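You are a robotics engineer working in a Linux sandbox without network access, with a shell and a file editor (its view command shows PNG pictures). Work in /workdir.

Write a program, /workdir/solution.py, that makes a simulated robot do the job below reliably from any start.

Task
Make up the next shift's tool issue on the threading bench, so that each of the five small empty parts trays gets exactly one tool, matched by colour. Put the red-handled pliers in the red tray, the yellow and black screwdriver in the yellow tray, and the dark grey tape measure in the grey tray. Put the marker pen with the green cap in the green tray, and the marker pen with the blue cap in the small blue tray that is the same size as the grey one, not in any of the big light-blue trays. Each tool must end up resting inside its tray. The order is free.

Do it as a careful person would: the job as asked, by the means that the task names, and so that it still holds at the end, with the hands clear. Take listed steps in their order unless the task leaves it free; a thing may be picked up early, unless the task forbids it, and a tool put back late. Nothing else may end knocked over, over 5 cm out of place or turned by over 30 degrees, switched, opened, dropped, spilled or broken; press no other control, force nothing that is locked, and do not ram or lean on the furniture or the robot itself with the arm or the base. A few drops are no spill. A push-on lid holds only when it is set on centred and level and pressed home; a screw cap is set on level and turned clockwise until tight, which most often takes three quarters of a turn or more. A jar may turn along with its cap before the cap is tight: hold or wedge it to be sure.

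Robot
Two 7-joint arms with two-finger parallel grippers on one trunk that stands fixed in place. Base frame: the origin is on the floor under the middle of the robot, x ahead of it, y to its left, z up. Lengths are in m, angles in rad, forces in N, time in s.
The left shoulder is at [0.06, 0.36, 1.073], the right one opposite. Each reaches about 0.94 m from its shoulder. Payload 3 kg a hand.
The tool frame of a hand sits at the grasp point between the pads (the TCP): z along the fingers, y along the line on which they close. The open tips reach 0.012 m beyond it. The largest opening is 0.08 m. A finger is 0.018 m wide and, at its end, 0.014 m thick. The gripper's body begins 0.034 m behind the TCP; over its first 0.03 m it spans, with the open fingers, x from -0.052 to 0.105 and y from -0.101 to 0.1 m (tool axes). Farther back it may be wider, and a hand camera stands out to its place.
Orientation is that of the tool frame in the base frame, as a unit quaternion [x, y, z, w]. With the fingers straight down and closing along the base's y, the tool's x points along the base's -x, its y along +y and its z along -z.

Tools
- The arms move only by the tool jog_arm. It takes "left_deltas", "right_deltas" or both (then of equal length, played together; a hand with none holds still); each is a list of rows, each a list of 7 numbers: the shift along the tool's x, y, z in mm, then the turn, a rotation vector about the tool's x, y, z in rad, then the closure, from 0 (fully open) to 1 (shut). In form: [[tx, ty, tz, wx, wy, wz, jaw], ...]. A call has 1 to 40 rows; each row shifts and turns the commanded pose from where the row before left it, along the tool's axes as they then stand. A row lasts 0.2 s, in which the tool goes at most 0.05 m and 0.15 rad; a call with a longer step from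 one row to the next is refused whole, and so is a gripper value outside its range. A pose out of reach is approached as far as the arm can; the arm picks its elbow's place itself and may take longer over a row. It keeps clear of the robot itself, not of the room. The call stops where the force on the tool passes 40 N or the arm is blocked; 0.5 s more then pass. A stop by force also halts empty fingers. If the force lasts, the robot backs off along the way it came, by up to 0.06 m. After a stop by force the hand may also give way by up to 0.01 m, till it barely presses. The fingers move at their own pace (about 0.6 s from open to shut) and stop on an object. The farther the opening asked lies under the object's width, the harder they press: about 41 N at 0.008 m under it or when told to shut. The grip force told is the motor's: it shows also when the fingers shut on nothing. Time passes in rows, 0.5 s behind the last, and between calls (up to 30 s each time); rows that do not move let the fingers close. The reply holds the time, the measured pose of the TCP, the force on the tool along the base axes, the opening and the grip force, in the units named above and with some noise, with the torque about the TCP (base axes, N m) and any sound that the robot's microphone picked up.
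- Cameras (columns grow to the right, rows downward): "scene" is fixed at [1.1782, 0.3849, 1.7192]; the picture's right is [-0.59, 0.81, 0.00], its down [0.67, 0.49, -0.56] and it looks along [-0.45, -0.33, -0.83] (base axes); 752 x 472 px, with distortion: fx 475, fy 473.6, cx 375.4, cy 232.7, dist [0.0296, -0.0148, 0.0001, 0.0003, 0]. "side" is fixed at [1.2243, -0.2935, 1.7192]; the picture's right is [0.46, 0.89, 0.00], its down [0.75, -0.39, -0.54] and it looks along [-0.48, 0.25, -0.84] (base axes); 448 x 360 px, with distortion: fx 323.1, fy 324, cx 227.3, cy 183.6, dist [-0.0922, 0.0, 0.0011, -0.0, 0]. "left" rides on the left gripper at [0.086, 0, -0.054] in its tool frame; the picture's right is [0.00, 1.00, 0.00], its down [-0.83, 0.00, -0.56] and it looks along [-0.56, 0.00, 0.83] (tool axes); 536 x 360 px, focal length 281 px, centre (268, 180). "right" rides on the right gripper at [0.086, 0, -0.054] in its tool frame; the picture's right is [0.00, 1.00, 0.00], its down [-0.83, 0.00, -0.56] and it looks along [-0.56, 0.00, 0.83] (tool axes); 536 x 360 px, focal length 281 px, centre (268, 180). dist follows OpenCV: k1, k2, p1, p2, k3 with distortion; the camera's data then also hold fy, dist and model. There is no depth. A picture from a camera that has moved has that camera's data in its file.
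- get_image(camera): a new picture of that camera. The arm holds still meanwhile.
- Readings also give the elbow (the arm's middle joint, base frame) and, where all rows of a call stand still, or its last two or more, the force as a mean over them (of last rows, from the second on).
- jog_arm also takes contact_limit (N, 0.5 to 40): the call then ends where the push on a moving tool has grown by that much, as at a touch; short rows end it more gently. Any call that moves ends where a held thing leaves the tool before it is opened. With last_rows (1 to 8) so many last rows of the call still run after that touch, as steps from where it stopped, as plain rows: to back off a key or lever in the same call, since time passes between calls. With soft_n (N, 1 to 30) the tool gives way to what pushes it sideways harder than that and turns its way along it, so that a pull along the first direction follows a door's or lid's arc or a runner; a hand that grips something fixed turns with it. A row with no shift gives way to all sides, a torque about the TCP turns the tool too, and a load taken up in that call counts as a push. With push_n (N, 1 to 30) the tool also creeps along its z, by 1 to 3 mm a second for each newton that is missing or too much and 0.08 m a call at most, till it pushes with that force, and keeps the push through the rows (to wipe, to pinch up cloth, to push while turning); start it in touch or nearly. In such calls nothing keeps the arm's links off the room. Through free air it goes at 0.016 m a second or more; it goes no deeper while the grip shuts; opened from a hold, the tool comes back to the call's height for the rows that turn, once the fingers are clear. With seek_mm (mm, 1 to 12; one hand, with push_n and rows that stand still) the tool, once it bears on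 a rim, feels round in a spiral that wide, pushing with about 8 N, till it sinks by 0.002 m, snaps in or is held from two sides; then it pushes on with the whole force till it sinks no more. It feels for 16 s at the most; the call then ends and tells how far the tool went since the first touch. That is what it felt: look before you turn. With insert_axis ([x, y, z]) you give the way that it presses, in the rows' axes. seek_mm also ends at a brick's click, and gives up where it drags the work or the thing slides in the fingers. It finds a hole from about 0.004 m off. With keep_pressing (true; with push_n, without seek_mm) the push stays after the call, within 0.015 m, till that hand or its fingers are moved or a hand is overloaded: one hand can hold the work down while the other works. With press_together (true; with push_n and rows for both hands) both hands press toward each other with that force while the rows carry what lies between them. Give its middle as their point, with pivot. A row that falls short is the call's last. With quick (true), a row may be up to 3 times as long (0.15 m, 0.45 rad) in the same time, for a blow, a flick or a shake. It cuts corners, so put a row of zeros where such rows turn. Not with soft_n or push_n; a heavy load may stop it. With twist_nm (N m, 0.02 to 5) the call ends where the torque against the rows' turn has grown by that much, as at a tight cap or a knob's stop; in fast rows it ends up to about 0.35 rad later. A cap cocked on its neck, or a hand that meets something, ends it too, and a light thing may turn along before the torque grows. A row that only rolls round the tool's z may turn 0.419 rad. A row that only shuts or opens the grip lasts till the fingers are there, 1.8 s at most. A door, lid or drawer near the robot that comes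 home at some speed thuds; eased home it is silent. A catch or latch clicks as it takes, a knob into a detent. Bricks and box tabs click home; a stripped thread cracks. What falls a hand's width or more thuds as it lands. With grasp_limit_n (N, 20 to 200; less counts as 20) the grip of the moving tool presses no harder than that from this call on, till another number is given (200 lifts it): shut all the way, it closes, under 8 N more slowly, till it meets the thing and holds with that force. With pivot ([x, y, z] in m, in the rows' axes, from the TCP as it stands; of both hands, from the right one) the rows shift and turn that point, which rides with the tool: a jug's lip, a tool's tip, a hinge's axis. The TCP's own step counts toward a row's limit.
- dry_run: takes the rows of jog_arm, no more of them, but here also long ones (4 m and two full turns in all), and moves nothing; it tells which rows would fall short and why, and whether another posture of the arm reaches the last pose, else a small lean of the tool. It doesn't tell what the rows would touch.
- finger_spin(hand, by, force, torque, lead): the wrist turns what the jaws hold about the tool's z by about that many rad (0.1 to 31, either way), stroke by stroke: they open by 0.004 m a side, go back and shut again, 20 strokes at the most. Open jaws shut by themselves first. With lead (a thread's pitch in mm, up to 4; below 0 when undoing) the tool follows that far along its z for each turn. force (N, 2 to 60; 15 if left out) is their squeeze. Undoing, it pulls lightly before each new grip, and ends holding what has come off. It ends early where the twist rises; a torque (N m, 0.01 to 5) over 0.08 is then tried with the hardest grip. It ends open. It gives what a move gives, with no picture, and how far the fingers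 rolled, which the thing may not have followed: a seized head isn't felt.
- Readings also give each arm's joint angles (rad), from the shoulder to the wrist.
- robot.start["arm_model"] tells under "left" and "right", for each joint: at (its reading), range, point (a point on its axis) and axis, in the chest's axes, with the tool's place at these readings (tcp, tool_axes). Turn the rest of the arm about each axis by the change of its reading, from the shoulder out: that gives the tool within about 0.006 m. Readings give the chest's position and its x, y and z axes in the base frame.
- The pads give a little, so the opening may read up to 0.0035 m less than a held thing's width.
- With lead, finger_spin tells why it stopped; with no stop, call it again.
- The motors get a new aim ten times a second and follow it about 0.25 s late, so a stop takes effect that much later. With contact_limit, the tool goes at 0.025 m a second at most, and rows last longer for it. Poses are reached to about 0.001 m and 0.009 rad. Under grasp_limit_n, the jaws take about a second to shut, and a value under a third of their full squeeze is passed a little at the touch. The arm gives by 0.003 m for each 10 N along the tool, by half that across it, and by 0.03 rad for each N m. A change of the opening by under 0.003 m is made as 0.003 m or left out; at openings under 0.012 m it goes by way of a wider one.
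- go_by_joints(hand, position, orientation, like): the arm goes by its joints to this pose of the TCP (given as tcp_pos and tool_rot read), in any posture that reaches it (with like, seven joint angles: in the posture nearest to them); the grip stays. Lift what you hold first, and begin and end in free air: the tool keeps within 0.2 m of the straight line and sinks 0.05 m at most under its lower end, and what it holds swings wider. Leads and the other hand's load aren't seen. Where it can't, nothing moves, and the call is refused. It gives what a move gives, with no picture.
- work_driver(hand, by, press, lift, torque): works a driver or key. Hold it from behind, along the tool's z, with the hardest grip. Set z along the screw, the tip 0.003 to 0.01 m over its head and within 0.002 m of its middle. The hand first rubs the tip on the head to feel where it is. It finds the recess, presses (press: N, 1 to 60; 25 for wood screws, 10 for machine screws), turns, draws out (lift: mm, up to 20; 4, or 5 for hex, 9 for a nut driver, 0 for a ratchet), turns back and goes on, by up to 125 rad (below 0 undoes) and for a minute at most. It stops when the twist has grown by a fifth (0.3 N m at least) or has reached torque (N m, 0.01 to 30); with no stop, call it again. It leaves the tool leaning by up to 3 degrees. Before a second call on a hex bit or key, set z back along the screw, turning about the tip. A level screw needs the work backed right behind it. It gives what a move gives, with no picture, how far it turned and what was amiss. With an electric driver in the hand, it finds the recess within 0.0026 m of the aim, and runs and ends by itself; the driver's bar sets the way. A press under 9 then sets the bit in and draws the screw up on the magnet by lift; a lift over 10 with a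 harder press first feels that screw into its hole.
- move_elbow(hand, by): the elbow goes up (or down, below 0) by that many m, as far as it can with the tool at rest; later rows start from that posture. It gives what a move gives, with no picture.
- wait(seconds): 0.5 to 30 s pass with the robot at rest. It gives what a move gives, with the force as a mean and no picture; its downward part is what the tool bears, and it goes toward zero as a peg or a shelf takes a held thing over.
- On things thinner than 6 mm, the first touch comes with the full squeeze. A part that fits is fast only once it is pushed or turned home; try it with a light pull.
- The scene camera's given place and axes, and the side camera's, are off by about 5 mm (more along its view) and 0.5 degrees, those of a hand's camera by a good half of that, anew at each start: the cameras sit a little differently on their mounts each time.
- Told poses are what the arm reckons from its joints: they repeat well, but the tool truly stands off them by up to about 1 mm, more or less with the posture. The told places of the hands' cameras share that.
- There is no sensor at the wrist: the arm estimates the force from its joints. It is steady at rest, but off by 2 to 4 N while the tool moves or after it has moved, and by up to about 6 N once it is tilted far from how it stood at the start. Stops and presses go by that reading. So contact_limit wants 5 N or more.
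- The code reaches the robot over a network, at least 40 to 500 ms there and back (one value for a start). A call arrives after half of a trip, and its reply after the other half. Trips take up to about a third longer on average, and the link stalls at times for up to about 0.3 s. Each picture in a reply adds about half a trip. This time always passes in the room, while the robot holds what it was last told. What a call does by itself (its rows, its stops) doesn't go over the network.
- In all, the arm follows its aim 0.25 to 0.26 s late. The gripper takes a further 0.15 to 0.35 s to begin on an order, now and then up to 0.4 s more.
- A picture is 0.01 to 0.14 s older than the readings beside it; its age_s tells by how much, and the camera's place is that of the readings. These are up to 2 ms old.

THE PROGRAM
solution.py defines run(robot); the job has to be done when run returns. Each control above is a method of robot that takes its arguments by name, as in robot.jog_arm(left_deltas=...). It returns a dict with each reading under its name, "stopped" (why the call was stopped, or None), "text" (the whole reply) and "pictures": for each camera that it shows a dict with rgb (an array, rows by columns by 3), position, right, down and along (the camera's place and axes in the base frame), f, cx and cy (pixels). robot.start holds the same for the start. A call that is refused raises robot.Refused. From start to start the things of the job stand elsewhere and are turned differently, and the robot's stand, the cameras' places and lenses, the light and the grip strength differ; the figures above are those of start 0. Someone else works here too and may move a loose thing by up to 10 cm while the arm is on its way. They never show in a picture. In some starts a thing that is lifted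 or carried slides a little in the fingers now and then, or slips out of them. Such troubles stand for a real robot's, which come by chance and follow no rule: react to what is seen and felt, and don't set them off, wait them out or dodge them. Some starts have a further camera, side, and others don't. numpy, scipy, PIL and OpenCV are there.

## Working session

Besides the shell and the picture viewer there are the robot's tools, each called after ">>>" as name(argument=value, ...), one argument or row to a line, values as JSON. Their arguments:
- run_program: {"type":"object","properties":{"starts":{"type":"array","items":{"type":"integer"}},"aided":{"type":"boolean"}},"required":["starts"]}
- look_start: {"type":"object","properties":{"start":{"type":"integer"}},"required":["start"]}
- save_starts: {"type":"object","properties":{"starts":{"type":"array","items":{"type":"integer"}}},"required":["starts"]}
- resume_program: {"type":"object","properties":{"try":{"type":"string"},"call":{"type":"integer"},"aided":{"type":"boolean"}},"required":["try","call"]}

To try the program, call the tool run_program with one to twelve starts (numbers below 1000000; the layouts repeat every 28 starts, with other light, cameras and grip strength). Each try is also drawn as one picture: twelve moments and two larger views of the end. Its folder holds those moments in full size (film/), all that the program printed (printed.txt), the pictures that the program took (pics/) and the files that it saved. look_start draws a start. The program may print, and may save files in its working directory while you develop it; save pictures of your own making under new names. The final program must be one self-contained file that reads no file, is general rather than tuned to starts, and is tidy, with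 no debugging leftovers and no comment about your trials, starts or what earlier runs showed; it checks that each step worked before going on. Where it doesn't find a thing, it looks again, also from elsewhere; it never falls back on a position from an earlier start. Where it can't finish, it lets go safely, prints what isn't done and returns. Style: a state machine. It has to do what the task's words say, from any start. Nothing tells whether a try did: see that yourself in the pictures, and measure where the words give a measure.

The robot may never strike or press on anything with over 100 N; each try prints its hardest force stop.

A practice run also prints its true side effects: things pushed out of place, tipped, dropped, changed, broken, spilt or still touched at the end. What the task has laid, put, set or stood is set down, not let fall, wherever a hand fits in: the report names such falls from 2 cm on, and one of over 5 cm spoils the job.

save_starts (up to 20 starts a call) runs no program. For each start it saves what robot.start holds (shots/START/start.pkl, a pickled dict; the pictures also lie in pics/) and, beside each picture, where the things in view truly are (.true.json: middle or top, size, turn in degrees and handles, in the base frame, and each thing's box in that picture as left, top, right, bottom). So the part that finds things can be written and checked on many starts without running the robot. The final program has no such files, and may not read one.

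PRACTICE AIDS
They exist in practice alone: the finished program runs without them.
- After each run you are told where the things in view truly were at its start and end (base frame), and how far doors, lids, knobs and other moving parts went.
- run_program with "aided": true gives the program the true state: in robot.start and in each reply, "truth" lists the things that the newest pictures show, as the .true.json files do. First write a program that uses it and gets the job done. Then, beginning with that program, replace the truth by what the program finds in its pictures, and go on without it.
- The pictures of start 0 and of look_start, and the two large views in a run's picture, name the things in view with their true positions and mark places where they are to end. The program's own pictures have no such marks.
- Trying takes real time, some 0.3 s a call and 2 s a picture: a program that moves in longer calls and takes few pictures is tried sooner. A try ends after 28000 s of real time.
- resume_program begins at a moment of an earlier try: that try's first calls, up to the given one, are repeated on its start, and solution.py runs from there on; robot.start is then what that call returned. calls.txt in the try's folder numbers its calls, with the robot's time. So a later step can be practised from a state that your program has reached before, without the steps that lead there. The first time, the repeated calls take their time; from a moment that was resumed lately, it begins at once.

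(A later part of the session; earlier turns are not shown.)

```bash
cd /workdir; cat dev/p4_job.py; cat dev/hook.py
```

```text
# ---------------------------------------------------------------- the robot

class Rig:
    """The robot's controls, in terms of arms, poses and views."""
    TOUCH = 6.0      # N

    def __init__(self, robot, bench):
        self.robot, self.bench = robot, bench
        self.arms = [Arm("left", 1, robot.start), Arm("right", -1, robot.start)]

    def jog(self, rows, **options):
        """Plays each arm's rows; tells whether they all ran."""
        count = max(len(own) for own in rows.values())
        for first in range(0, count, 40):
            deltas = {arm.name + "_deltas": (own + [arm.row()] * count)[:count][first:first + 40]
                      for arm, own in rows.items()}
            try:
                readings = self.robot.jog_arm(**deltas, **options)
            except self.robot.Refused:
                return False
            for arm in self.arms:
                arm.update(readings)
            if readings["stopped"]:
                return False
        return True

    def move(self, paths, pace=0.04, turn=0.13):
        """Takes arms through free air along lists of poses; tells whether they got there."""
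        if not self.jog({arm: arm.rows(path, pace, turn) for arm, path in paths.items()}):
            return False
        rest = {arm: arm.rows(path[-1:], pace, turn) for arm, path in paths.items()
                if apart(arm.pose, path[-1]) > 0.004}
        return (not rest or self.jog(rest)) and all(
            apart(arm.pose, path[-1]) < 0.006 for arm, path in paths.items())

    def unwind(self, arm):
        """Turns back an upper arm that has wound up about its own axis; the hand stays put."""
        if abs(arm.joints[2]) > 0.5:
            try:
                arm.update(self.robot.go_by_joints(
                    hand=arm.name, position=arm.pose[:3, 3].tolist(),
                    orientation=Rotation.from_matrix(arm.pose[:3, :3]).as_quat().tolist(),
                    like=[0.0, 0.0, 0.0, *arm.joints[3:]]))
            except self.robot.Refused:
                print(f"The {arm.name} arm keeps its posture.")

    def feel_down(self, arm, target):
        """Lowers a hand slowly onto a pose, or until it touches; gives the height left to go."""
        for stage in (raised(target, 0.03), target):
            if not self.jog({arm: arm.rows([stage], 0.003, 0.02)}, contact_limit=self.TOUCH):
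                break
        return arm.pose[2, 3] - target[2, 3]

    def set_opening(self, arm, opening):
        arm.opening = min(opening, MAX_OPENING)
        self.jog({arm: [arm.row()]})

    def view(self, arm, picture=None):
        """What a hand's camera sees, in a new picture unless one is given."""
        picture = picture or self.robot.get_image(camera=arm.name)["pictures"][arm.name]
        view = View(picture, self.bench.height, arm.gains)
        view.correct(arm.mount)
        view.hide_fingers(arm.pose, arm.gap)
        return view

    def room_views(self):
        """What the fixed cameras see."""
        return [View(self.robot.get_image(camera=name)["pictures"][name], self.bench.height)
                for name in ("scene", "side") if name in self.robot.start["pictures"]]

    def tour(self, stations):
        """Takes both hands to each of these stations; gives each arm's views from there."""
        views = {arm: [] for arm in self.arms}
        for station in stations:
            self.move({arm: [arm.station(*station)] for arm in self.arms})
            for arm in self.arms:
                views[arm].append(self.view(arm))
        for arm in self.arms:
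            self.unwind(arm)
        return views


# ---------------------------------------------------------------- the job

# Stations are (x, y outward, z, yaw, lean); a later tour is made only if the one before fails.
CALIBRATION_TOURS = [
    [(0.62, 0.30, 0.95, 0.0, 0.0), (0.68, 0.36, 0.95, 1.6, 0.0), (0.67, 0.30, 0.93, math.pi, 0.6),
     (0.66, 0.34, 1.11, math.pi, 0.7)],
    [(0.66, 0.40, 0.95, 2.6, 0.4), (0.70, 0.24, 0.97, 1.2, 0.0), (0.58, 0.38, 0.98, 0.0, 0.0)]]
SURVEY_TOURS = [
    [(0.66, 0.16, 1.11, math.pi, 0.7), (0.66, 0.42, 1.11, math.pi, 0.7)],
    [(0.72, 0.14, 1.03, math.pi, 0.6), (0.60, 0.28, 1.03, math.pi, 0.6),
     (0.72, 0.50, 1.03, 2.8, 0.6), (0.66, 0.42, 1.11, 2.6, 0.6)]]


class State(Enum):
    CALIBRATE = auto()
    SURVEY = auto()
    CHOOSE = auto()
    APPROACH = auto()
    DRAG = auto()
    GRASP = auto()
    LIFT = auto()
    CARRY = auto()
    ALIGN = auto()
    FIND_TRAY = auto()
    DIVERT = auto()
    LOWER = auto()
    RELEASE = auto()
    FINISH = auto()
    DONE = auto()


class Job:
    """The state machine: each state is a method that acts, checks and names the next state."""
    ERRANDS_PER_TOOL = 10
    LOOKS_PER_ERRAND = 6
    GOOD_PLAN = 9.0      # an errand this cheap is taken without planning the other tools
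    DETOUR = 35.0        # what it costs to move a tool first, for a better grip afterwards

    def __init__(self, robot):
        self.bench = Bench()
        self.rig = Rig(robot, self.bench)
        self.errand = None
        self.errands_begun, self.detours = Counter(), Counter()
        self.looks = 0

    def run(self):
        state = State.CALIBRATE
        while state is not State.DONE:
            state = getattr(self, state.name.lower())()

    # -- looking at the whole bench

    def calibrate(self):
        """Measures the hand cameras' mounts and the bench's height and ends."""
        rig, pictures = self.rig, self.rig.robot.start["pictures"]
        views = {arm: [rig.view(arm, pictures[arm.name])] for arm in rig.arms}
        heights = {}
        for stations in CALIBRATION_TOURS:
            for arm, new_views in rig.tour(stations).items():
                views[arm] += new_views
                result = calibrate(views[arm], arm.side)
                if result:
                    arm.mount, heights[arm] = result
            if len(heights) == len(rig.arms):
                break
        self.bench.height = np.mean(list(heights.values()) or BENCH_HEIGHT)
        for arm in rig.arms:
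            overview = views[arm][len(CALIBRATION_TOURS[0])]
            overview.correct(arm.mount)
            arm.gains = overview.gains
        self.bench.ends = sorted(bench_end(views[arm][len(CALIBRATION_TOURS[0])], arm.side,
                                           self.bench.height) for arm in rig.arms)
        return State.SURVEY

    def survey(self):
        """Finds all trays and tools, from more stations if one is missing."""
        views = []
        for stations in SURVEY_TOURS:
            views += itertools.chain(*self.rig.tour(stations).values())
            if self.bench.read(views):
                break
        return State.CHOOSE

    def choose(self):
        """Picks the next errand: straight to a tray, or else one that makes a tool handier."""
        bench = self.bench
        names = [name for name in sorted(TOOLS, key=self.errands_begun.__getitem__)
                 if name in bench.tools and TRAY_OF[name] in bench.trays and not bench.is_done(name)
                 and self.errands_begun[name] < self.ERRANDS_PER_TOOL]
        pairs = [(name, arm) for name in names for arm in self.rig.arms
                 if arm.may_reach(bench.tools[name])]
        errands = []
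        for name, arm in pairs:
            if not any(errand.cost < self.GOOD_PLAN and errand.name != name for errand in errands):
                errands.append(Errand(bench, name, arm).plan())
        if all(errand.cost > self.DETOUR for errand in errands):
            for name, arm in pairs:
                spot = bench.trays[TRAY_OF[name]].pose[1, 3] / 3
                errands += [kind(bench, name, arm, spot).plan() for kind in (Errand, Drag)]
        self.errand = min((errand for errand in errands if errand.cost < IMPOSSIBLE),
                          key=self.rank, default=None)
        if not self.errand:
            return State.FINISH
        self.errands_begun[self.errand.name] += 1
        self.detours[self.errand.name] += self.errand.spot is not None
        self.looks = 0
        return State.APPROACH

    def rank(self, errand):
        detour = self.DETOUR + 10 * self.detours[errand.name]
        return errand.cost + detour * (errand.spot is not None)

    # -- picking a tool up

    def approach(self):
        """Looks at the tool from close by, and carries the grip along with what that shows."""
        errand, arm, bench = self.errand, self.errand.arm, self.bench
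        arm.opening = errand.grip.opening
        lookout = errand.tool.pose @ errand.grip.grasp @ LOOK_BACK
        self.looks += 1
        if self.looks > self.LOOKS_PER_ERRAND or not self.rig.move({arm: [lookout]}):
            return self.withdraw()
        view = self.rig.view(arm)
        bench.review_trays(view, (errand.tool.pose @ errand.grip.grasp)[:3, 3])
        tool = refit(errand.tool, bench.with_walls([view]))
        if not tool.credible:
            return self.withdraw()
        errand.tool = bench.tools[errand.name] = tool
        if errand.grasp_cost(errand.grip) < IMPOSSIBLE:
            return State.DRAG if isinstance(errand, Drag) else State.GRASP
        self.errand = type(errand)(bench, errand.name, arm, errand.spot).plan()
        return State.APPROACH if self.errand.cost < IMPOSSIBLE else self.withdraw()

    def drag(self):
        """Feels for the tool's top and draws it along; the next survey shows how far it went."""
        errand, arm = self.errand, self.errand.arm
        target = errand.tool.pose @ errand.grip.grasp
        if self.rig.move({arm: [self.bench.travelling(target, hand_points(0.0))]}):
            if 0.001 < self.rig.feel_down(arm, raised(target, -0.008)) < 0.02:
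                pressed = raised(arm.pose, -0.002)
                self.rig.move({arm: [pressed, frame(errand.stroke) @ pressed]}, pace=0.003)
        return self.withdraw()

    def grasp(self):
        """Feels down to the tool, closes the fingers and checks their gap."""
        errand, arm = self.errand, self.errand.arm
        target = errand.tool.pose @ errand.grip.grasp
        above = self.bench.travelling(target, hand_points(arm.opening))
        if self.rig.move({arm: [above]}) and self.rig.feel_down(arm, target) < 0.003:
            self.rig.set_opening(arm, 0.0)
            if errand.is_held():
                errand.grip.hold[2, 3] += arm.pose[2, 3] - target[2, 3]
                errand.note_hold(self.rig.view(arm))
                return State.LIFT
            self.rig.set_opening(arm, errand.grip.opening)
        self.bench.misses.append(target)
        return self.withdraw()

    def lift(self):
        """Takes the tool up; it counts as fallen until the fingers have let it go themselves."""
        errand = self.errand
        self.bench.fallen.add(errand.name)
        self.rig.move({errand.arm: errand.way_up()}, pace=0.015)
        self.looks = 0
        return State.CARRY if errand.is_held() else State.RELEASE

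    # -- setting it down

    def carry(self):
        """Takes the tool up and over to where it is to be set down."""
        errand, arm = self.errand, self.errand.arm
        path = [self.bench.travelling(pose, errand.load()) for pose in (arm.pose, errand.set_down)]
        arrived = self.rig.move({arm: path}, pace=0.02, turn=0.1)
        if not errand.is_held():
            return State.RELEASE
        self.looks += 1
        if self.looks > self.LOOKS_PER_ERRAND:
            return State.DIVERT
        return State.ALIGN if arrived else State.CARRY

    def align(self):
        """Measures the tool in the fingers and the tray below, and plans the set-down anew."""
        errand, arm, bench = self.errand, self.errand.arm, self.bench
        view = self.rig.view(arm)
        errand.measure_hold(view)
        errand.hide_tool(view)
        if errand.spot is None:
            tray = refit(bench.trays[TRAY_OF[errand.name]], [view])
            if not tray.credible:
                return State.FIND_TRAY
            bench.trays[TRAY_OF[errand.name]] = tray
        if not errand.plan_set_down():
            return State.DIVERT
        shift = np.linalg.norm((errand.set_down - arm.pose)[:2, 3])
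        return State.LOWER if shift < 0.04 else State.CARRY

    def find_tray(self):
        """Searches for a tray that is no longer under the hand."""
        errand, bench = self.errand, self.bench
        views = [self.rig.view(arm) for arm in self.rig.arms] + self.rig.room_views()
        for view in views:
            errand.hide_tool(view)
        name = TRAY_OF[errand.name]
        tray = best_of(filter(None, (bench.find_tray(name, [view]) for view in views)))
        if not tray:
            return State.DIVERT
        known = bench.trays[name]
        unmoved = np.abs(known.shape.beside(known.local(tray.outline()))).max() < 0.015
        bench.trays[name] = known if unmoved else tray
        if not errand.plan_set_down():
            return State.DIVERT
        return State.LOWER if unmoved else State.CARRY

    def divert(self):
        """Gives up the planned place for a free spot on the bench, or for the place right below."""
        errand, arm = self.errand, self.errand.arm
        if errand.spot is None:
            errand.spot, self.looks = arm.pose[1, 3], 0
            if errand.plan_set_down():
                return State.CARRY
        self.rig.feel_down(arm, raised(arm.pose, self.bench.height + TIP - arm.pose[2, 3]))
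        return State.RELEASE

    def lower(self):
        """Feels down until the tool is at or close over the surface; looks again if it is not."""
        errand, arm = self.errand, self.errand.arm
        above = self.bench.travelling(errand.set_down, errand.load())
        if self.rig.move({arm: [above]}, pace=0.02, turn=0.1):
            short = self.rig.feel_down(arm, errand.set_down)
            if short < 0.008 or (self.looks > 1 and errand.fall() < 0.03):
                return State.RELEASE
        return State.CARRY if errand.is_held() else State.RELEASE

    def release(self):
        arm = self.errand.arm
        if self.errand.is_held():
            self.bench.fallen.discard(self.errand.name)
        self.rig.set_opening(arm, max(arm.gap, self.errand.grip.width) + RELEASE_PLAY)
        return self.withdraw()

    def withdraw(self):
        """Lifts the empty hand straight out of the way."""
        arm = self.errand.arm
        clear = self.bench.travelling(arm.pose, hand_points(arm.opening))
        if clear[2, 3] > arm.pose[2, 3]:
            self.rig.move({arm: [clear]}, pace=0.015)
        arm.opening = MAX_OPENING
        return State.SURVEY

    def finish(self):
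        """The hands are empty and high over the bench; says how the last survey found things."""
        for name, tray in TRAY_OF.items():
            if not self.bench.rests_in_tray(name):
                print(f"Not done: {name} not seen resting in the {tray}.")
            elif not self.bench.is_done(name):
                print(f"Not done properly: {name} fell into the {tray} and could not be retaken.")
        if all(map(self.bench.is_done, TOOLS)):
            print("Done: each tool rests in its tray.")
        return State.DONE


def run(robot):
    Job(robot).run()


# ===== development hook (not part of the final program) =====
import pickle as _pk, traceback as _tb, time as _time
class _Spy:
    def __init__(s, r): s.r=r; s.Refused=r.Refused; s.start=r.start; s.log=[]; s.states=[]; s.truth={}; s.last=r.start; s.note('start',{},r.start)
    def note(s,n,k,r):
        q=dict(r); q['pictures']={c:{a:b for a,b in p.items() if a!='rgb'} for c,p in r.get('pictures',{}).items()}; s.log.append((n,k,q))
        if 'clock' in r: s.last=r
        if r.get('stopped') and 'as much as was asked' not in r['stopped']: _say('STOP',len(s.log)-1,r['stopped'][:110])
    def __getattr__(s,n):
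        def f(**k):
            try: r=getattr(s.r,n)(**k)
            except s.Refused as e: _say('REFUSED',n,e); s.log.append((n,k,None)); raise
            s.note(n,k,r); return r
        return f
_L=[]
def _say(*a): _L.append(' '.join(map(str,a)))
def _p(t): return f"{t.pose[0,3]:.3f},{t.pose[1,3]:.3f},{math.degrees(heading(t.pose)):.0f} {t.colour:.2f}/{t.edges:.2f}"
def _lean(p): return math.degrees(math.acos(min(1,-p[2,2])))
def _step(job,spy,state):
    e=job.errand; old=(copy.copy(e.grip.hold),e.tool,dict(job.bench.trays)) if e and e.grip else None
    new=getattr(job,state.name.lower())(); e=job.errand; b=job.bench; s=''
    if state is State.CALIBRATE: s=f"z{b.height:.4f} ends {b.ends[0]:.3f} {b.ends[1]:.3f}"
    if state is State.SURVEY: s=' | '.join(f"{n[:2]}{'*' if n in TOOLS and b.is_done(n) else ''}{TOOLS[n].index(t.shape) or '' if n in TOOLS else ''} {_p(t)}" for n,t in {**b.trays,**b.tools}.items())+' q '+' '.join(f'{a.joints[2]:.2f}' for a in job.rig.arms)
    if state is State.CHOOSE and new is State.APPROACH:
        s=f"{e.name} {e.arm.name} cost {e.cost:.1f} spot {e.spot} at {e.grip.grasp[0,3]:.3f} lean {_lean(e.tool.pose@e.grip.grasp):.0f}/"+(f"{_lean(e.set_down):.0f} open {e.grip.opening:.3f}" if type(e) is Errand else f" DRAG {np.round(e.stroke*1000)}")
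    if state is State.APPROACH: s=f"{_p(e.tool)} d {np.round(step_between(old[1].pose,e.tool.pose)[[0,1,5]]*(1000,1000,57),1)}"
    if state is State.GRASP: s=f"gap {e.arm.gap:.4f} F {spy.last[e.arm.name+'_grasp_force']} off {np.round(1000*((e.arm.pose-e.tool.pose@e.grip.grasp)[:3,3]),1)} bias {np.round(step_between(np.eye(4),e.bias)[[0,2,4]]*(1000,1000,57),1)} moved {1000*apart(old[0],e.grip.hold):.0f}"
    if state is State.CARRY: s=f"gap {e.arm.gap:.4f}"
    if state is State.ALIGN:
        t=b.trays[TRAY_OF[e.name]]; P=e.set_down@np.linalg.inv(e.grip.hold)
        s=f"hold {np.round(step_between(np.linalg.inv(old[0]),np.linalg.inv(e.grip.hold))*(1000,1000,1000,57,57,57),1)} tray {_p(t)} d {np.round(1000*(t.pose-old[2][TRAY_OF[e.name]].pose)[:2,3],1)} fall {1000*(P[2,3]-b.height-.004-e.tool.shape.rest):.0f}"
    if state is State.LOWER: s=f"off {np.round(1000*((e.arm.pose-e.set_down)[:3,3]),1)} {'touch' if spy.last['stopped'] else ''}"
    spy.states.append((len(spy.log)-1,state.name,new.name,e and e.grip and dict(name=e.name,arm=e.arm.name,hold=copy.copy(e.grip.hold),old=old and old[0],tool=e.tool.pose,set_down=e.set_down,width=e.grip.width),{n:(t.pose,t.colour,t.edges) for n,t in b.trays.items()},{n:(t.pose,t.colour,t.edges,TOOLS[n].index(t.shape)) for n,t in b.tools.items()}))
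    _say(f"[{len(spy.log)-1} {spy.last['clock']:.0f}s] {state.name}>{new.name} {s}")
    return new
def run(robot):
    spy=_Spy(robot); job=Job(spy); state=State.CALIBRATE; seq=[]; t0=_time.time()
    try:
        while state is not State.DONE:
            seq.append(state.name[:2].lower() if state.name not in('SURVEY','CHOOSE') else {'SURVEY':'|','CHOOSE':''}[state.name]); state=_step(job,spy,state)
            if state is State.APPROACH and seq[-1]=='': seq.append(job.errand.name[:2].upper())
    except Exception:
        _say(_tb.format_exc()); print(_tb.format_exc()[-600:])
    print(' '.join(filter(None,seq)).replace('ap gr li ca al lo re','ok'),f"{spy.last['clock']:.0f}s real {_time.time()-t0:.0f}s")
    open('trace.txt','w').write('\n'.join(_L)+'\n'); _pk.dump(spy.log,open('log.pkl','wb')); _pk.dump(spy.states,open('states.pkl','wb'))
```

>>> run_program(
  starts=[5,101,108,9,110,111,112,113,114,116,117,118],
  aided=true,
)

```text
start 5: the program ran to its end; ended at 352 s after 155 calls; force stops 0; side effects: none; picture: runs/015_start5/film.png
truly, at the start (base frame, m): pliers middle [0.652, -0.506, 0.758], turned -69.0 degrees; parts tray middle [0.85, -0.375, 0.77], turned -140.0 degrees; cross screwdriver middle [0.676, -0.116, 0.761], turned -144.0 degrees; parts tray middle [0.88, -0.11, 0.77], turned 0.0 degrees; marker pen middle [0.648, 0.086, 0.759], turned 61.0 degrees; parts tray middle [0.88, 0.05, 0.775], turned 0.0 degrees; tape measure middle [0.752, 0.398, 0.783], turned -95.0 degrees; parts tray middle [0.88, 0.21, 0.775], turned 0.0 degrees; marker pen middle [0.857, 0.489, 0.759], turned 175.0 degrees; parts tray middle [0.88, 0.37, 0.775], turned 0.0 degrees
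truly, at the end (base frame, m): pliers middle [0.86, -0.361, 0.762], turned -143.0 degrees; parts tray middle [0.864, -0.367, 0.77], turned -144.0 degrees; cross screwdriver middle [0.879, -0.124, 0.765], turned -7.0 degrees; parts tray middle [0.88, -0.11, 0.77], turned 0.0 degrees; marker pen middle [0.87, 0.062, 0.762], turned -1.0 degrees; parts tray middle [0.88, 0.05, 0.775], turned 0.0 degrees; tape measure middle [0.851, 0.214, 0.787], turned -1.0 degrees; parts tray middle [0.88, 0.21, 0.775], turned 0.0 degrees; marker pen middle [0.88, 0.371, 0.763], turned -162.0 degrees; parts tray middle [0.88, 0.37, 0.775], turned 0.0 degrees; insulating sleeve middle [0.813, -0.7, 0.823], turned -151.0 degrees; insulating sleeve middle [0.868, -0.696, 0.823], turned 115.0 degrees
Done: each tool rests in its tray.
ca | TA ap gr li re | BL ok | GR ok | SC ok | PL ap gr | TA ok | PL ok | fi 352s real 849s

start 101: the program ran to its end; ended at 317 s after 124 calls; force stops 0; side effects: none; picture: runs/015_start101/film.png
truly, at the start (base frame, m): pliers middle [0.778, -0.409, 0.758], turned 3.0 degrees; parts tray middle [0.88, -0.26, 0.77], turned 0.0 degrees; cross screwdriver middle [0.697, -0.153, 0.761], turned -45.0 degrees; parts tray middle [0.937, -0.104, 0.77], turned -173.0 degrees; marker pen middle [0.742, 0.049, 0.759], turned -79.0 degrees; parts tray middle [0.88, 0.05, 0.775], turned 0.0 degrees; tape measure middle [0.637, 0.068, 0.783], turned -75.0 degrees; parts tray middle [0.88, 0.21, 0.775], turned 0.0 degrees; marker pen middle [0.771, 0.567, 0.759], turned -109.0 degrees; parts tray middle [0.919, 0.418, 0.775], turned -108.0 degrees
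truly, at the end (base frame, m): pliers middle [0.881, -0.251, 0.762], turned 180.0 degrees; parts tray middle [0.88, -0.26, 0.77], turned 0.0 degrees; cross screwdriver middle [0.935, -0.103, 0.765], turned 16.0 degrees; parts tray middle [0.937, -0.104, 0.77], turned -173.0 degrees; marker pen middle [0.866, 0.049, 0.763], turned -23.0 degrees; parts tray middle [0.88, 0.05, 0.775], turned 0.0 degrees; tape measure middle [0.843, 0.216, 0.787], turned 1.0 degrees; parts tray middle [0.88, 0.21, 0.775], turned 0.0 degrees; marker pen middle [0.922, 0.41, 0.763], turned -141.0 degrees; parts tray middle [0.919, 0.418, 0.775], turned -108.0 degrees; insulating sleeve middle [0.813, -0.7, 0.823], turned -151.0 degrees; insulating sleeve middle [0.868, -0.696, 0.823], turned 115.0 degrees
Done: each tool rests in its tray.
ca | TA ok | BL ok | GR ok | SC ok | PL ok | fi 316s real 657s

start 108: the program ran to its end; ended at 360 s after 148 calls; force stops 0; side effects: count tray was pushed out of place; line pliers was dropped, not set down; pliers was let fall 7 cm into its place; picture: runs/015_start108/film.png
truly, at the start (base frame, m): pliers middle [0.74, -0.364, 0.758], turned -123.0 degrees; parts tray middle [0.938, -0.389, 0.77], turned -84.0 degrees; cross screwdriver middle [0.69, -0.04, 0.761], turned 128.0 degrees; parts tray middle [0.858, -0.156, 0.77], turned 1.0 degrees; marker pen middle [0.724, 0.184, 0.759], turned 101.0 degrees; parts tray middle [0.88, 0.0, 0.775], turned 0.0 degrees; tape measure middle [0.645, 0.193, 0.783], turned -122.0 degrees; parts tray middle [0.88, 0.16, 0.775], turned 0.0 degrees; marker pen middle [0.637, 0.409, 0.759], turned -109.0 degrees; parts tray middle [0.832, 0.418, 0.775], turned -99.0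 degrees
truly, at the end (base frame, m): pliers middle [0.906, -0.334, 0.783], turned 135.0 degrees; parts tray middle [0.938, -0.389, 0.77], turned -84.0 degrees; cross screwdriver middle [0.854, -0.172, 0.765], turned -17.0 degrees; parts tray middle [0.858, -0.156, 0.77], turned 1.0 degrees; marker pen middle [0.863, 0.008, 0.764], turned 166.0 degrees; parts tray middle [0.88, 0.0, 0.775], turned 0.0 degrees; tape measure middle [0.987, 0.173, 0.77], turned -154.0 degrees; parts tray middle [0.938, 0.163, 0.775], turned 0.0 degrees; marker pen middle [0.816, 0.419, 0.763], turned -118.0 degrees; parts tray middle [0.832, 0.418, 0.775], turned -99.0 degrees
Not done: pliers not seen resting in the red tray.
ca | TA ap gr li re | BL ok | SC ok | TA ok | GR ok | PL ap gr li ca re | fi 360s real 831s

start 9: the program ran to its end; ended at 322 s after 138 calls; force stops 0; side effects: none; picture: runs/015_start9/film.png
truly, at the start (base frame, m): pliers middle [0.711, -0.515, 0.758], turned 44.0 degrees; parts tray middle [0.908, -0.402, 0.77], turned -116.0 degrees; cross screwdriver middle [0.682, -0.206, 0.761], turned -18.0 degrees; parts tray middle [0.88, -0.16, 0.77], turned 0.0 degrees; marker pen middle [0.717, 0.198, 0.759], turned -100.0 degrees; parts tray middle [0.88, 0.0, 0.775], turned 0.0 degrees; tape measure middle [0.662, 0.172, 0.783], turned -85.0 degrees; parts tray middle [0.88, 0.16, 0.775], turned 0.0 degrees; marker pen middle [0.639, 0.421, 0.759], turned -71.0 degrees; parts tray middle [0.804, 0.397, 0.775], turned 77.0 degrees
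truly, at the end (base frame, m): pliers middle [0.904, -0.405, 0.762], turned -97.0 degrees; parts tray middle [0.908, -0.402, 0.77], turned -116.0 degrees; cross screwdriver middle [0.881, -0.163, 0.765], turned 1.0 degrees; parts tray middle [0.88, -0.16, 0.77], turned 0.0 degrees; marker pen middle [0.869, 0.01, 0.763], turned -10.0 degrees; parts tray middle [0.88, 0.0, 0.775], turned 0.0 degrees; tape measure middle [0.867, 0.149, 0.787], turned -2.0 degrees; parts tray middle [0.883, 0.159, 0.775], turned -1.0 degrees; marker pen middle [0.804, 0.399, 0.764], turned -76.0 degrees; parts tray middle [0.804, 0.397, 0.775], turned 77.0 degrees
Done: each tool rests in its tray.
ca | TA ok | BL ap gr | SC ok | BL ok | GR ok | PL ok | fi 322s real 678s

start 110: the program ran to its end; ended at 347 s after 157 calls; force stops 0; side effects: none; picture: runs/015_start110/film.png
truly, at the start (base frame, m): pliers middle [0.704, -0.435, 0.758], turned 26.0 degrees; parts tray middle [0.915, -0.303, 0.77], turned 105.0 degrees; cross screwdriver middle [0.663, -0.11, 0.761], turned 19.0 degrees; parts tray middle [0.863, -0.111, 0.77], turned -178.0 degrees; marker pen middle [0.748, 0.101, 0.759], turned 83.0 degrees; parts tray middle [0.88, 0.05, 0.775], turned 0.0 degrees; tape measure middle [0.622, -0.003, 0.783], turned 91.0 degrees; parts tray middle [0.88, 0.21, 0.775], turned 0.0 degrees; marker pen middle [0.652, 0.402, 0.759], turned -92.0 degrees; parts tray middle [0.839, 0.475, 0.775], turned 113.0 degrees
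truly, at the end (base frame, m): pliers middle [0.917, -0.308, 0.762], turned -54.0 degrees; parts tray middle [0.915, -0.303, 0.77], turned 105.0 degrees; cross screwdriver middle [0.859, -0.098, 0.765], turned 23.0 degrees; parts tray middle [0.863, -0.111, 0.77], turned -178.0 degrees; marker pen middle [0.87, 0.063, 0.763], turned -7.0 degrees; parts tray middle [0.88, 0.05, 0.775], turned 0.0 degrees; tape measure middle [0.846, 0.213, 0.787], turned -180.0 degrees; parts tray middle [0.88, 0.21, 0.775], turned 0.0 degrees; marker pen middle [0.821, 0.468, 0.763], turned -64.0 degrees; parts tray middle [0.839, 0.475, 0.775], turned 113.0 degrees; insulating sleeve middle [0.813, -0.7, 0.823], turned -151.0 degrees; insulating sleeve middle [0.868, -0.696, 0.823], turned 115.0 degrees
Done: each tool rests in its tray.
ca | TA ok | BL ok | SC ok | GR ok | PL ap gr li re | PL ap gr li re | PL ok | fi 347s real 722s

start 111: the program ran to its end; ended at 310 s after 137 calls; force stops 0; side effects: none; picture: runs/015_start111/film.png
truly, at the start (base frame, m): pliers middle [0.707, -0.448, 0.758], turned -30.0 degrees; parts tray middle [0.906, -0.374, 0.77], turned -7.0 degrees; cross screwdriver middle [0.7, -0.16, 0.761], turned -90.0 degrees; parts tray middle [0.88, -0.16, 0.77], turned 0.0 degrees; marker pen middle [0.724, 0.036, 0.759], turned 80.0 degrees; parts tray middle [0.88, 0.0, 0.775], turned 0.0 degrees; tape measure middle [0.634, 0.086, 0.783], turned 69.0 degrees; parts tray middle [0.88, 0.16, 0.775], turned 0.0 degrees; marker pen middle [0.627, 0.444, 0.759], turned -88.0 degrees; parts tray middle [0.847, 0.348, 0.775], turned -101.0 degrees
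truly, at the end (base frame, m): pliers middle [0.908, -0.365, 0.762], turned 173.0 degrees; parts tray middle [0.906, -0.374, 0.77], turned -7.0 degrees; cross screwdriver middle [0.877, -0.175, 0.765], turned -16.0 degrees; parts tray middle [0.88, -0.16, 0.77], turned 0.0 degrees; marker pen middle [0.873, 0.011, 0.763], turned -8.0 degrees; parts tray middle [0.88, 0.0, 0.775], turned 0.0 degrees; tape measure middle [0.844, 0.165, 0.787], turned -179.0 degrees; parts tray middle [0.88, 0.16, 0.775], turned 0.0 degrees; marker pen middle [0.832, 0.346, 0.762], turned -76.0 degrees; parts tray middle [0.847, 0.348, 0.775], turned -101.0 degrees
Done: each tool rests in its tray.
ca | TA ok | BL ap gr | SC ok | PL ok | BL ok | GR ok | fi 309s real 709s

start 112: the program ran to its end; ended at 281 s after 140 calls; force stops 0; side effects: none; picture: runs/015_start112/film.png
truly, at the start (base frame, m): pliers middle [0.763, -0.432, 0.758], turned 15.0 degrees; parts tray middle [0.88, -0.31, 0.77], turned 0.0 degrees; cross screwdriver middle [0.67, -0.215, 0.761], turned -24.0 degrees; parts tray middle [0.88, -0.16, 0.77], turned 0.0 degrees; marker pen middle [0.664, 0.032, 0.759], turned -74.0 degrees; parts tray middle [0.824, -0.007, 0.775], turned 177.0 degrees; tape measure middle [0.702, 0.204, 0.783], turned -29.0 degrees; parts tray middle [0.88, 0.16, 0.775], turned 0.0 degrees; marker pen middle [0.668, 0.429, 0.759], turned -96.0 degrees; parts tray middle [0.862, 0.403, 0.775], turned 174.0 degrees
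truly, at the end (base frame, m): pliers middle [0.881, -0.3, 0.762], turned 160.0 degrees; parts tray middle [0.88, -0.31, 0.77], turned 0.0 degrees; cross screwdriver middle [0.879, -0.173, 0.765], turned -19.0 degrees; parts tray middle [0.88, -0.16, 0.77], turned 0.0 degrees; marker pen middle [0.82, 0.0, 0.763], turned -14.0 degrees; parts tray middle [0.824, -0.007, 0.775], turned 177.0 degrees; tape measure middle [0.847, 0.164, 0.787], turned 1.0 degrees; parts tray middle [0.88, 0.16, 0.775], turned 0.0 degrees; marker pen middle [0.851, 0.402, 0.762], turned 31.0 degrees; parts tray middle [0.862, 0.403, 0.775], turned 174.0 degrees
Done: each tool rests in its tray.
ca | TA ok | BL ap gr | GR ok | SC ok | BL ok | PL ok | fi 281s real 623s

start 113: the program ran to its end; ended at 287 s after 141 calls; force stops 0; side effects: none; picture: runs/015_start113/film.png
truly, at the start (base frame, m): pliers middle [0.673, -0.437, 0.758], turned -142.0 degrees; parts tray middle [0.854, -0.38, 0.77], turned -74.0 degrees; cross screwdriver middle [0.72, -0.124, 0.761], turned 92.0 degrees; parts tray middle [0.88, -0.16, 0.77], turned 0.0 degrees; marker pen middle [0.672, 0.031, 0.759], turned -173.0 degrees; parts tray middle [0.88, 0.0, 0.775], turned 0.0 degrees; tape measure middle [0.659, 0.163, 0.783], turned -58.0 degrees; parts tray middle [0.88, 0.16, 0.775], turned 0.0 degrees; marker pen middle [0.838, 0.496, 0.759], turned 12.0 degrees; parts tray middle [0.892, 0.351, 0.775], turned -19.0 degrees
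truly, at the end (base frame, m): pliers middle [0.866, -0.378, 0.762], turned 106.0 degrees; parts tray middle [0.854, -0.38, 0.77], turned -74.0 degrees; cross screwdriver middle [0.879, -0.164, 0.765], turned -3.0 degrees; parts tray middle [0.88, -0.16, 0.77], turned 0.0 degrees; marker pen middle [0.875, 0.009, 0.763], turned 174.0 degrees; parts tray middle [0.88, 0.0, 0.775], turned 0.0 degrees; tape measure middle [0.844, 0.167, 0.787], turned 1.0 degrees; parts tray middle [0.88, 0.16, 0.775], turned 0.0 degrees; marker pen middle [0.896, 0.359, 0.763], turned 1.0 degrees; parts tray middle [0.892, 0.351, 0.775], turned -19.0 degrees
Done: each tool rests in its tray.
ca | TA ok | BL ok | GR ap gr li re | SC ok | PL ok | GR ok | fi 287s real 607s

start 114: the program ran to its end; ended at 521 s after 194 calls; force stops 0; side effects: none; picture: runs/015_start114/film.png
truly, at the start (base frame, m): pliers middle [0.652, -0.374, 0.758], turned 118.0 degrees; parts tray middle [0.862, -0.286, 0.77], turned 12.0 degrees; cross screwdriver middle [0.69, -0.201, 0.761], turned 74.0 degrees; parts tray middle [0.88, -0.11, 0.77], turned 0.0 degrees; marker pen middle [0.693, 0.073, 0.759], turned -61.0 degrees; parts tray middle [0.88, 0.05, 0.775], turned 0.0 degrees; tape measure middle [0.647, 0.254, 0.783], turned 45.0 degrees; parts tray middle [0.88, 0.21, 0.775], turned 0.0 degrees; marker pen middle [0.641, 0.589, 0.759], turned 72.0 degrees; parts tray middle [0.889, 0.412, 0.775], turned 54.0 degrees
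truly, at the end (base frame, m): pliers middle [0.86, -0.279, 0.762], turned -167.0 degrees; parts tray middle [0.862, -0.286, 0.77], turned 12.0 degrees; cross screwdriver middle [0.877, -0.112, 0.765], turned 0.0 degrees; parts tray middle [0.88, -0.11, 0.77], turned 0.0 degrees; marker pen middle [0.873, 0.048, 0.763], turned -20.0 degrees; parts tray middle [0.88, 0.05, 0.775], turned 0.0 degrees; tape measure middle [0.832, 0.215, 0.787], turned 0.0 degrees; parts tray middle [0.88, 0.21, 0.775], turned 0.0 degrees; marker pen middle [0.878, 0.399, 0.763], turned 18.0 degrees; parts tray middle [0.889, 0.412, 0.775], turned 54.0 degrees; insulating sleeve middle [0.813, -0.7, 0.823], turned -151.0 degrees; insulating sleeve middle [0.868, -0.696, 0.823], turned 115.0 degrees
Done: each tool rests in its tray.
ca | TA ap gr li ca al lo ca al lo re | BL ap gr li re | GR ok | SC ok | PL ok | BL ap gr li re | BL ap gr li re | BL ap gr li re | BL ok | fi 519s real 1137s

start 116: the program ran to its end; ended at 483 s after 187 calls; force stops 0; side effects: none; picture: runs/015_start116/film.png
truly, at the start (base frame, m): pliers middle [0.632, -0.402, 0.758], turned 97.0 degrees; parts tray middle [0.825, -0.35, 0.77], turned -108.0 degrees; cross screwdriver middle [0.647, -0.152, 0.761], turned -114.0 degrees; parts tray middle [0.88, -0.16, 0.77], turned 0.0 degrees; marker pen middle [0.709, 0.021, 0.759], turned 109.0 degrees; parts tray middle [0.88, 0.0, 0.775], turned 0.0 degrees; tape measure middle [0.661, 0.203, 0.783], turned 126.0 degrees; parts tray middle [0.88, 0.16, 0.775], turned 0.0 degrees; marker pen middle [0.836, 0.507, 0.759], turned 64.0 degrees; parts tray middle [0.88, 0.32, 0.775], turned 0.0 degrees
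truly, at the end (base frame, m): pliers middle [0.833, -0.354, 0.762], turned 72.0 degrees; parts tray middle [0.825, -0.35, 0.77], turned -108.0 degrees; cross screwdriver middle [0.879, -0.175, 0.765], turned -15.0 degrees; parts tray middle [0.88, -0.16, 0.77], turned 0.0 degrees; marker pen middle [0.879, 0.01, 0.763], turned 172.0 degrees; parts tray middle [0.88, 0.0, 0.775], turned 0.0 degrees; tape measure middle [0.851, 0.168, 0.787], turned 11.0 degrees; parts tray middle [0.88, 0.16, 0.775], turned 0.0 degrees; marker pen middle [0.874, 0.336, 0.763], turned 0.0 degrees; parts tray middle [0.88, 0.32, 0.775], turned 0.0 degrees
Done: each tool rests in its tray.
ca | TA ok | BL ap gr li re | SC ok | GR ok | PL ap gr li re | BL ap gr li re | PL ap gr | BL ok | PL ok | fi 483s real 1105s

start 117: the program ran to its end; ended at 302 s after 124 calls; force stops 0; side effects: none; picture: runs/015_start117/film.png
truly, at the start (base frame, m): pliers middle [0.652, -0.506, 0.758], turned -69.0 degrees; parts tray middle [0.85, -0.375, 0.77], turned -140.0 degrees; cross screwdriver middle [0.676, -0.116, 0.761], turned -144.0 degrees; parts tray middle [0.88, -0.11, 0.77], turned 0.0 degrees; marker pen middle [0.648, 0.086, 0.759], turned 61.0 degrees; parts tray middle [0.88, 0.05, 0.775], turned 0.0 degrees; tape measure middle [0.752, 0.398, 0.783], turned -95.0 degrees; parts tray middle [0.88, 0.21, 0.775], turned 0.0 degrees; marker pen middle [0.857, 0.489, 0.759], turned 175.0 degrees; parts tray middle [0.88, 0.37, 0.775], turned 0.0 degrees
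truly, at the end (base frame, m): pliers middle [0.848, -0.369, 0.762], turned -140.0 degrees; parts tray middle [0.851, -0.375, 0.77], turned -140.0 degrees; cross screwdriver middle [0.879, -0.118, 0.765], turned -5.0 degrees; parts tray middle [0.88, -0.11, 0.77], turned 0.0 degrees; marker pen middle [0.871, 0.067, 0.763], turned -1.0 degrees; parts tray middle [0.88, 0.05, 0.775], turned 0.0 degrees; tape measure middle [0.849, 0.222, 0.787], turned 0.0 degrees; parts tray middle [0.88, 0.21, 0.775], turned 0.0 degrees; marker pen middle [0.881, 0.368, 0.763], turned 168.0 degrees; parts tray middle [0.88, 0.37, 0.775], turned 0.0 degrees; insulating sleeve middle [0.813, -0.7, 0.823], turned -151.0 degrees
Done: each tool rests in its tray.
ca | TA ok | BL ok | GR ok | SC ok | PL ok | fi 300s real 630s

start 118: the program ran to its end; ended at 253 s after 124 calls; force stops 0; side effects: none; picture: runs/015_start118/film.png
truly, at the start (base frame, m): pliers middle [0.658, -0.361, 0.758], turned -105.0 degrees; parts tray middle [0.898, -0.463, 0.77], turned -75.0 degrees; cross screwdriver middle [0.762, -0.355, 0.761], turned 75.0 degrees; parts tray middle [0.922, -0.246, 0.77], turned -169.0 degrees; marker pen middle [0.636, -0.038, 0.759], turned -85.0 degrees; parts tray middle [0.804, -0.054, 0.775], turned -179.0 degrees; tape measure middle [0.631, 0.117, 0.783], turned -109.0 degrees; parts tray middle [0.891, 0.115, 0.775], turned -179.0 degrees; marker pen middle [0.66, 0.469, 0.759], turned -41.0 degrees; parts tray middle [0.854, 0.347, 0.775], turned 108.0 degrees
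truly, at the end (base frame, m): pliers middle [0.899, -0.468, 0.762], turned -52.0 degrees; parts tray middle [0.898, -0.463, 0.77], turned -75.0 degrees; cross screwdriver middle [0.921, -0.243, 0.765], turned 11.0 degrees; parts tray middle [0.922, -0.246, 0.77], turned -169.0 degrees; marker pen middle [0.805, -0.064, 0.763], turned -19.0 degrees; parts tray middle [0.804, -0.054, 0.775], turned -179.0 degrees; tape measure middle [0.858, 0.121, 0.787], turned -1.0 degrees; parts tray middle [0.891, 0.115, 0.775], turned -179.0 degrees; marker pen middle [0.834, 0.343, 0.763], turned -73.0 degrees; parts tray middle [0.854, 0.347, 0.775], turned 108.0 degrees
Done: each tool rests in its tray.
ca | TA ok | BL ok | GR ok | SC ok | PL ok | fi 253s real 546s
```

```bash
cd /workdir/runs; cat 015_start108/trace.txt | cut -c1-330
```

```text
[12 14s] CALIBRATE>SURVEY z0.7499 ends -0.622 0.628
[18 22s] SURVEY>CHOOSE re 0.938,-0.390,96 0.81/1.00 | ye 0.859,-0.156,1 0.89/0.97 | gr 0.880,0.000,0 0.83/0.96 | gr 0.879,0.160,0 0.78/0.98 | bl 0.830,0.417,81 0.83/1.00 | bl 0.636,0.408,-110 0.88/0.99 | gr 0.723,0.183,101 0.76/1.00 | pl 0.746,-0.370,-123 0.65/1.00 | sc 0.692,-0.041,128 0.56/1.00 | ta 0.645,0.195,61 0.56/0.98 q 
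[18 22s] CHOOSE>APPROACH tape measure left cost 0.4 spot None at 0.003 lean 12/12 open 0.071
[20 32s] APPROACH>GRASP 0.643,0.192,57 0.74/0.93 d [-3.4  0.2 -3.7]
[25 43s] GRASP>LIFT gap 0.0321 F 29.4 off [ 0.3 -0.2  0.4] bias [-0.  -3.1  2.2] moved 0
STOP 26 stopped in row 9 (left hand): the held thing left the tool; the commanded pose is now the measured one
[26 46s] LIFT>RELEASE 
[27 48s] RELEASE>SURVEY 
[33 54s] SURVEY>CHOOSE re 0.938,-0.390,96 0.81/1.00 | ye 0.859,-0.156,1 0.90/0.96 | gr 0.880,0.000,0 0.82/0.95 | gr 0.881,0.160,-0 0.79/0.99 | bl 0.830,0.417,81 0.82/1.00 | bl 0.637,0.408,-110 0.87/1.00 | gr 0.749,0.187,97 0.79/1.00 | pl 0.746,-0.370,-123 0.65/1.00 | ta1 0.708,0.169,-18 0.63/0.98 | sc 0.692,-0.041,128 0.56/1.00 
[33 54s] CHOOSE>APPROACH blue marker left cost 2.0 spot None at 0.006 lean 5/1 open 0.044
[35 70s] APPROACH>GRASP 0.637,0.409,-110 0.90/1.00 d [-0.7 -0.   0.1]
[40 80s] GRASP>LIFT gap 0.0158 F 30.3 off [-0.1  0.4 -0.1] bias [ 1.1 -0.6 -1.4] moved 0
[41 83s] LIFT>CARRY 
[42 86s] CARRY>ALIGN gap 0.0158
[43 86s] ALIGN>LOWER hold [-0.3 -0.3  0.2 -0.1  1.4  0.3] tray 0.831,0.418,81 0.94/1.00 d [0.7 0.8] fall 5
[46 96s] LOWER>RELEASE off [-0.1  0.1  0.6] 
[48 99s] RELEASE>SURVEY 
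[54 110s] SURVEY>CHOOSE re 0.938,-0.390,96 0.81/1.00 | ye 0.859,-0.156,1 0.85/0.95 | gr 0.880,0.000,0 0.82/0.96 | gr 0.881,0.160,-0 0.79/0.99 | bl 0.830,0.417,81 0.79/1.00 | gr 0.749,0.187,97 0.80/0.99 | pl 0.746,-0.370,-123 0.65/1.00 | bl* 0.816,0.419,-118 0.64/0.98 | ta1 0.708,0.169,-18 0.60/0.97 | sc 0.692,-0.041,128 0.54/0.9
[54 110s] CHOOSE>APPROACH screwdriver right cost 3.4 spot None at -0.037 lean 5/4 open 0.047
[56 124s] APPROACH>GRASP 0.692,-0.042,128 0.60/0.98 d [-0.5  0.4 -0.2]
[61 135s] GRASP>LIFT gap 0.0220 F 29.8 off [-0.4  0.2  0.2] bias [ 0.1 -2.3  2.5] moved 0
[62 138s] LIFT>CARRY 
[63 144s] CARRY>ALIGN gap 0.0217
[64 144s] ALIGN>LOWER hold [ 0.4  0.6 -2.7  0.6  2.6 -0.3] tray 0.859,-0.156,1 0.97/1.00 d [0.1 0.5] fall 2
[67 153s] LOWER>RELEASE off [ 0.4  0.2 -0.5] 
[69 157s] RELEASE>SURVEY 
[75 166s] SURVEY>CHOOSE re 0.938,-0.390,96 0.81/1.00 | ye 0.859,-0.156,1 0.84/0.96 | gr 0.880,0.000,0 0.81/0.95 | gr 0.881,0.160,-0 0.78/0.99 | bl 0.830,0.418,81 0.79/1.00 | gr 0.749,0.188,97 0.82/1.00 | pl 0.746,-0.370,-123 0.65/1.00 | bl* 0.816,0.419,-118 0.64/0.99 | ta1 0.708,0.169,-19 0.65/0.97 | sc* 0.852,-0.171,-18 0.57/0.
[75 166s] CHOOSE>APPROACH tape measure left cost 5.3 spot None at -0.004 lean 22/20 open 0.080
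[77 185s] APPROACH>GRASP 0.706,0.170,-17 0.67/0.95 d [-2.7 -0.1  1.4]
[82 196s] GRASP>LIFT gap 0.0717 F 29.8 off [-0.6  0.3 -0.4] bias [0. 0. 0.] moved 0
[83 198s] LIFT>CARRY 
[84 201s] CARRY>ALIGN gap 0.0717
[85 201s] ALIGN>LOWER hold [ 0.  0. -0.  0.  0.  0.] tray 0.881,0.160,-0 0.59/0.99 d [-0.  -0.1] fall 2
[88 210s] LOWER>RELEASE off [ 0.7 -0.2  0.8] 
[90 214s] RELEASE>SURVEY 
[96 222s] SURVEY>CHOOSE re 0.938,-0.390,96 0.81/1.00 | ye 0.859,-0.156,1 0.81/0.96 | gr 0.880,0.000,0 0.82/0.96 | gr 0.882,0.160,-0 0.67/0.99 | bl 0.830,0.418,81 0.79/1.00 | gr 0.749,0.187,97 0.81/1.00 | pl 0.746,-0.370,-123 0.65/1.00 | bl* 0.816,0.419,-118 0.65/0.99 | ta*1 0.861,0.156,-45 0.57/0.99 | sc* 0.853,-0.171,-18 0.55/0
[96 222s] CHOOSE>APPROACH green marker left cost 10.8 spot None at 0.041 lean 30/24 open 0.035
[98 240s] APPROACH>GRASP 0.748,0.187,97 0.91/1.00 d [0.5 1.1 0.1]
[103 251s] GRASP>LIFT gap 0.0174 F 30.1 off [-0.4 -0.2 -0.3] bias [-0.9  2.5  2.3] moved 0
[104 254s] LIFT>CARRY 
[106 266s] CARRY>ALIGN gap 0.0167
[107 266s] ALIGN>LOWER hold [ 3.  -1.1 20.6 -0.9 29.4  0.3] tray 0.880,-0.000,-0 0.98/1.00 d [-0.3 -0.1] fall 17
[110 275s] LOWER>RELEASE off [ 0.1 -0.5  3.5] 
[112 279s] RELEASE>SURVEY 
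[118 286s] SURVEY>CHOOSE re 0.938,-0.390,96 0.81/1.00 | ye 0.859,-0.156,1 0.82/0.97 | gr 0.880,0.000,0 0.78/0.98 | gr 0.937,0.163,-0 0.62/0.99 | bl 0.830,0.417,81 0.80/1.00 | pl 0.746,-0.370,-123 0.65/1.00 | bl* 0.816,0.419,-118 0.65/0.99 | gr* 0.865,0.008,166 0.64/0.98 | ta*1 0.986,0.172,-62 0.57/0.99 | sc* 0.852,-0.171,-17 0.5
[118 286s] CHOOSE>APPROACH pliers right cost 24.7 spot None at 0.015 lean 23/26 open 0.073
[120 299s] APPROACH>GRASP 0.745,-0.370,-124 0.67/1.00 d [ 0.6  0.2 -0.4]
[125 310s] GRASP>LIFT gap 0.0470 F 29.6 off [ 0.2 -0.3 -0.3] bias [-3.9 -0.1 -0.5] moved 0
[126 313s] LIFT>CARRY 
STOP 127 stopped in row 22 (right hand): the held thing left the tool; the commanded pose is now the measured one
[127 319s] CARRY>RELEASE gap 0.0000
[128 320s] RELEASE>SURVEY 
[148 360s] SURVEY>CHOOSE re 0.938,-0.390,96 0.81/0.99 | ye 0.859,-0.156,1 0.85/0.94 | gr 0.880,0.000,-0 0.78/0.96 | gr 0.937,0.163,-0 0.56/0.95 | bl 0.831,0.418,81 0.80/1.00 | bl* 0.816,0.419,-118 0.65/0.98 | gr* 0.865,0.008,166 0.65/0.98 | ta*1 0.986,0.173,-61 0.58/0.99 | sc* 0.853,-0.171,-17 0.57/0.97 q -0.46 -0.13
[148 360s] CHOOSE>FINISH 
[148 360s] FINISH>DONE 
```

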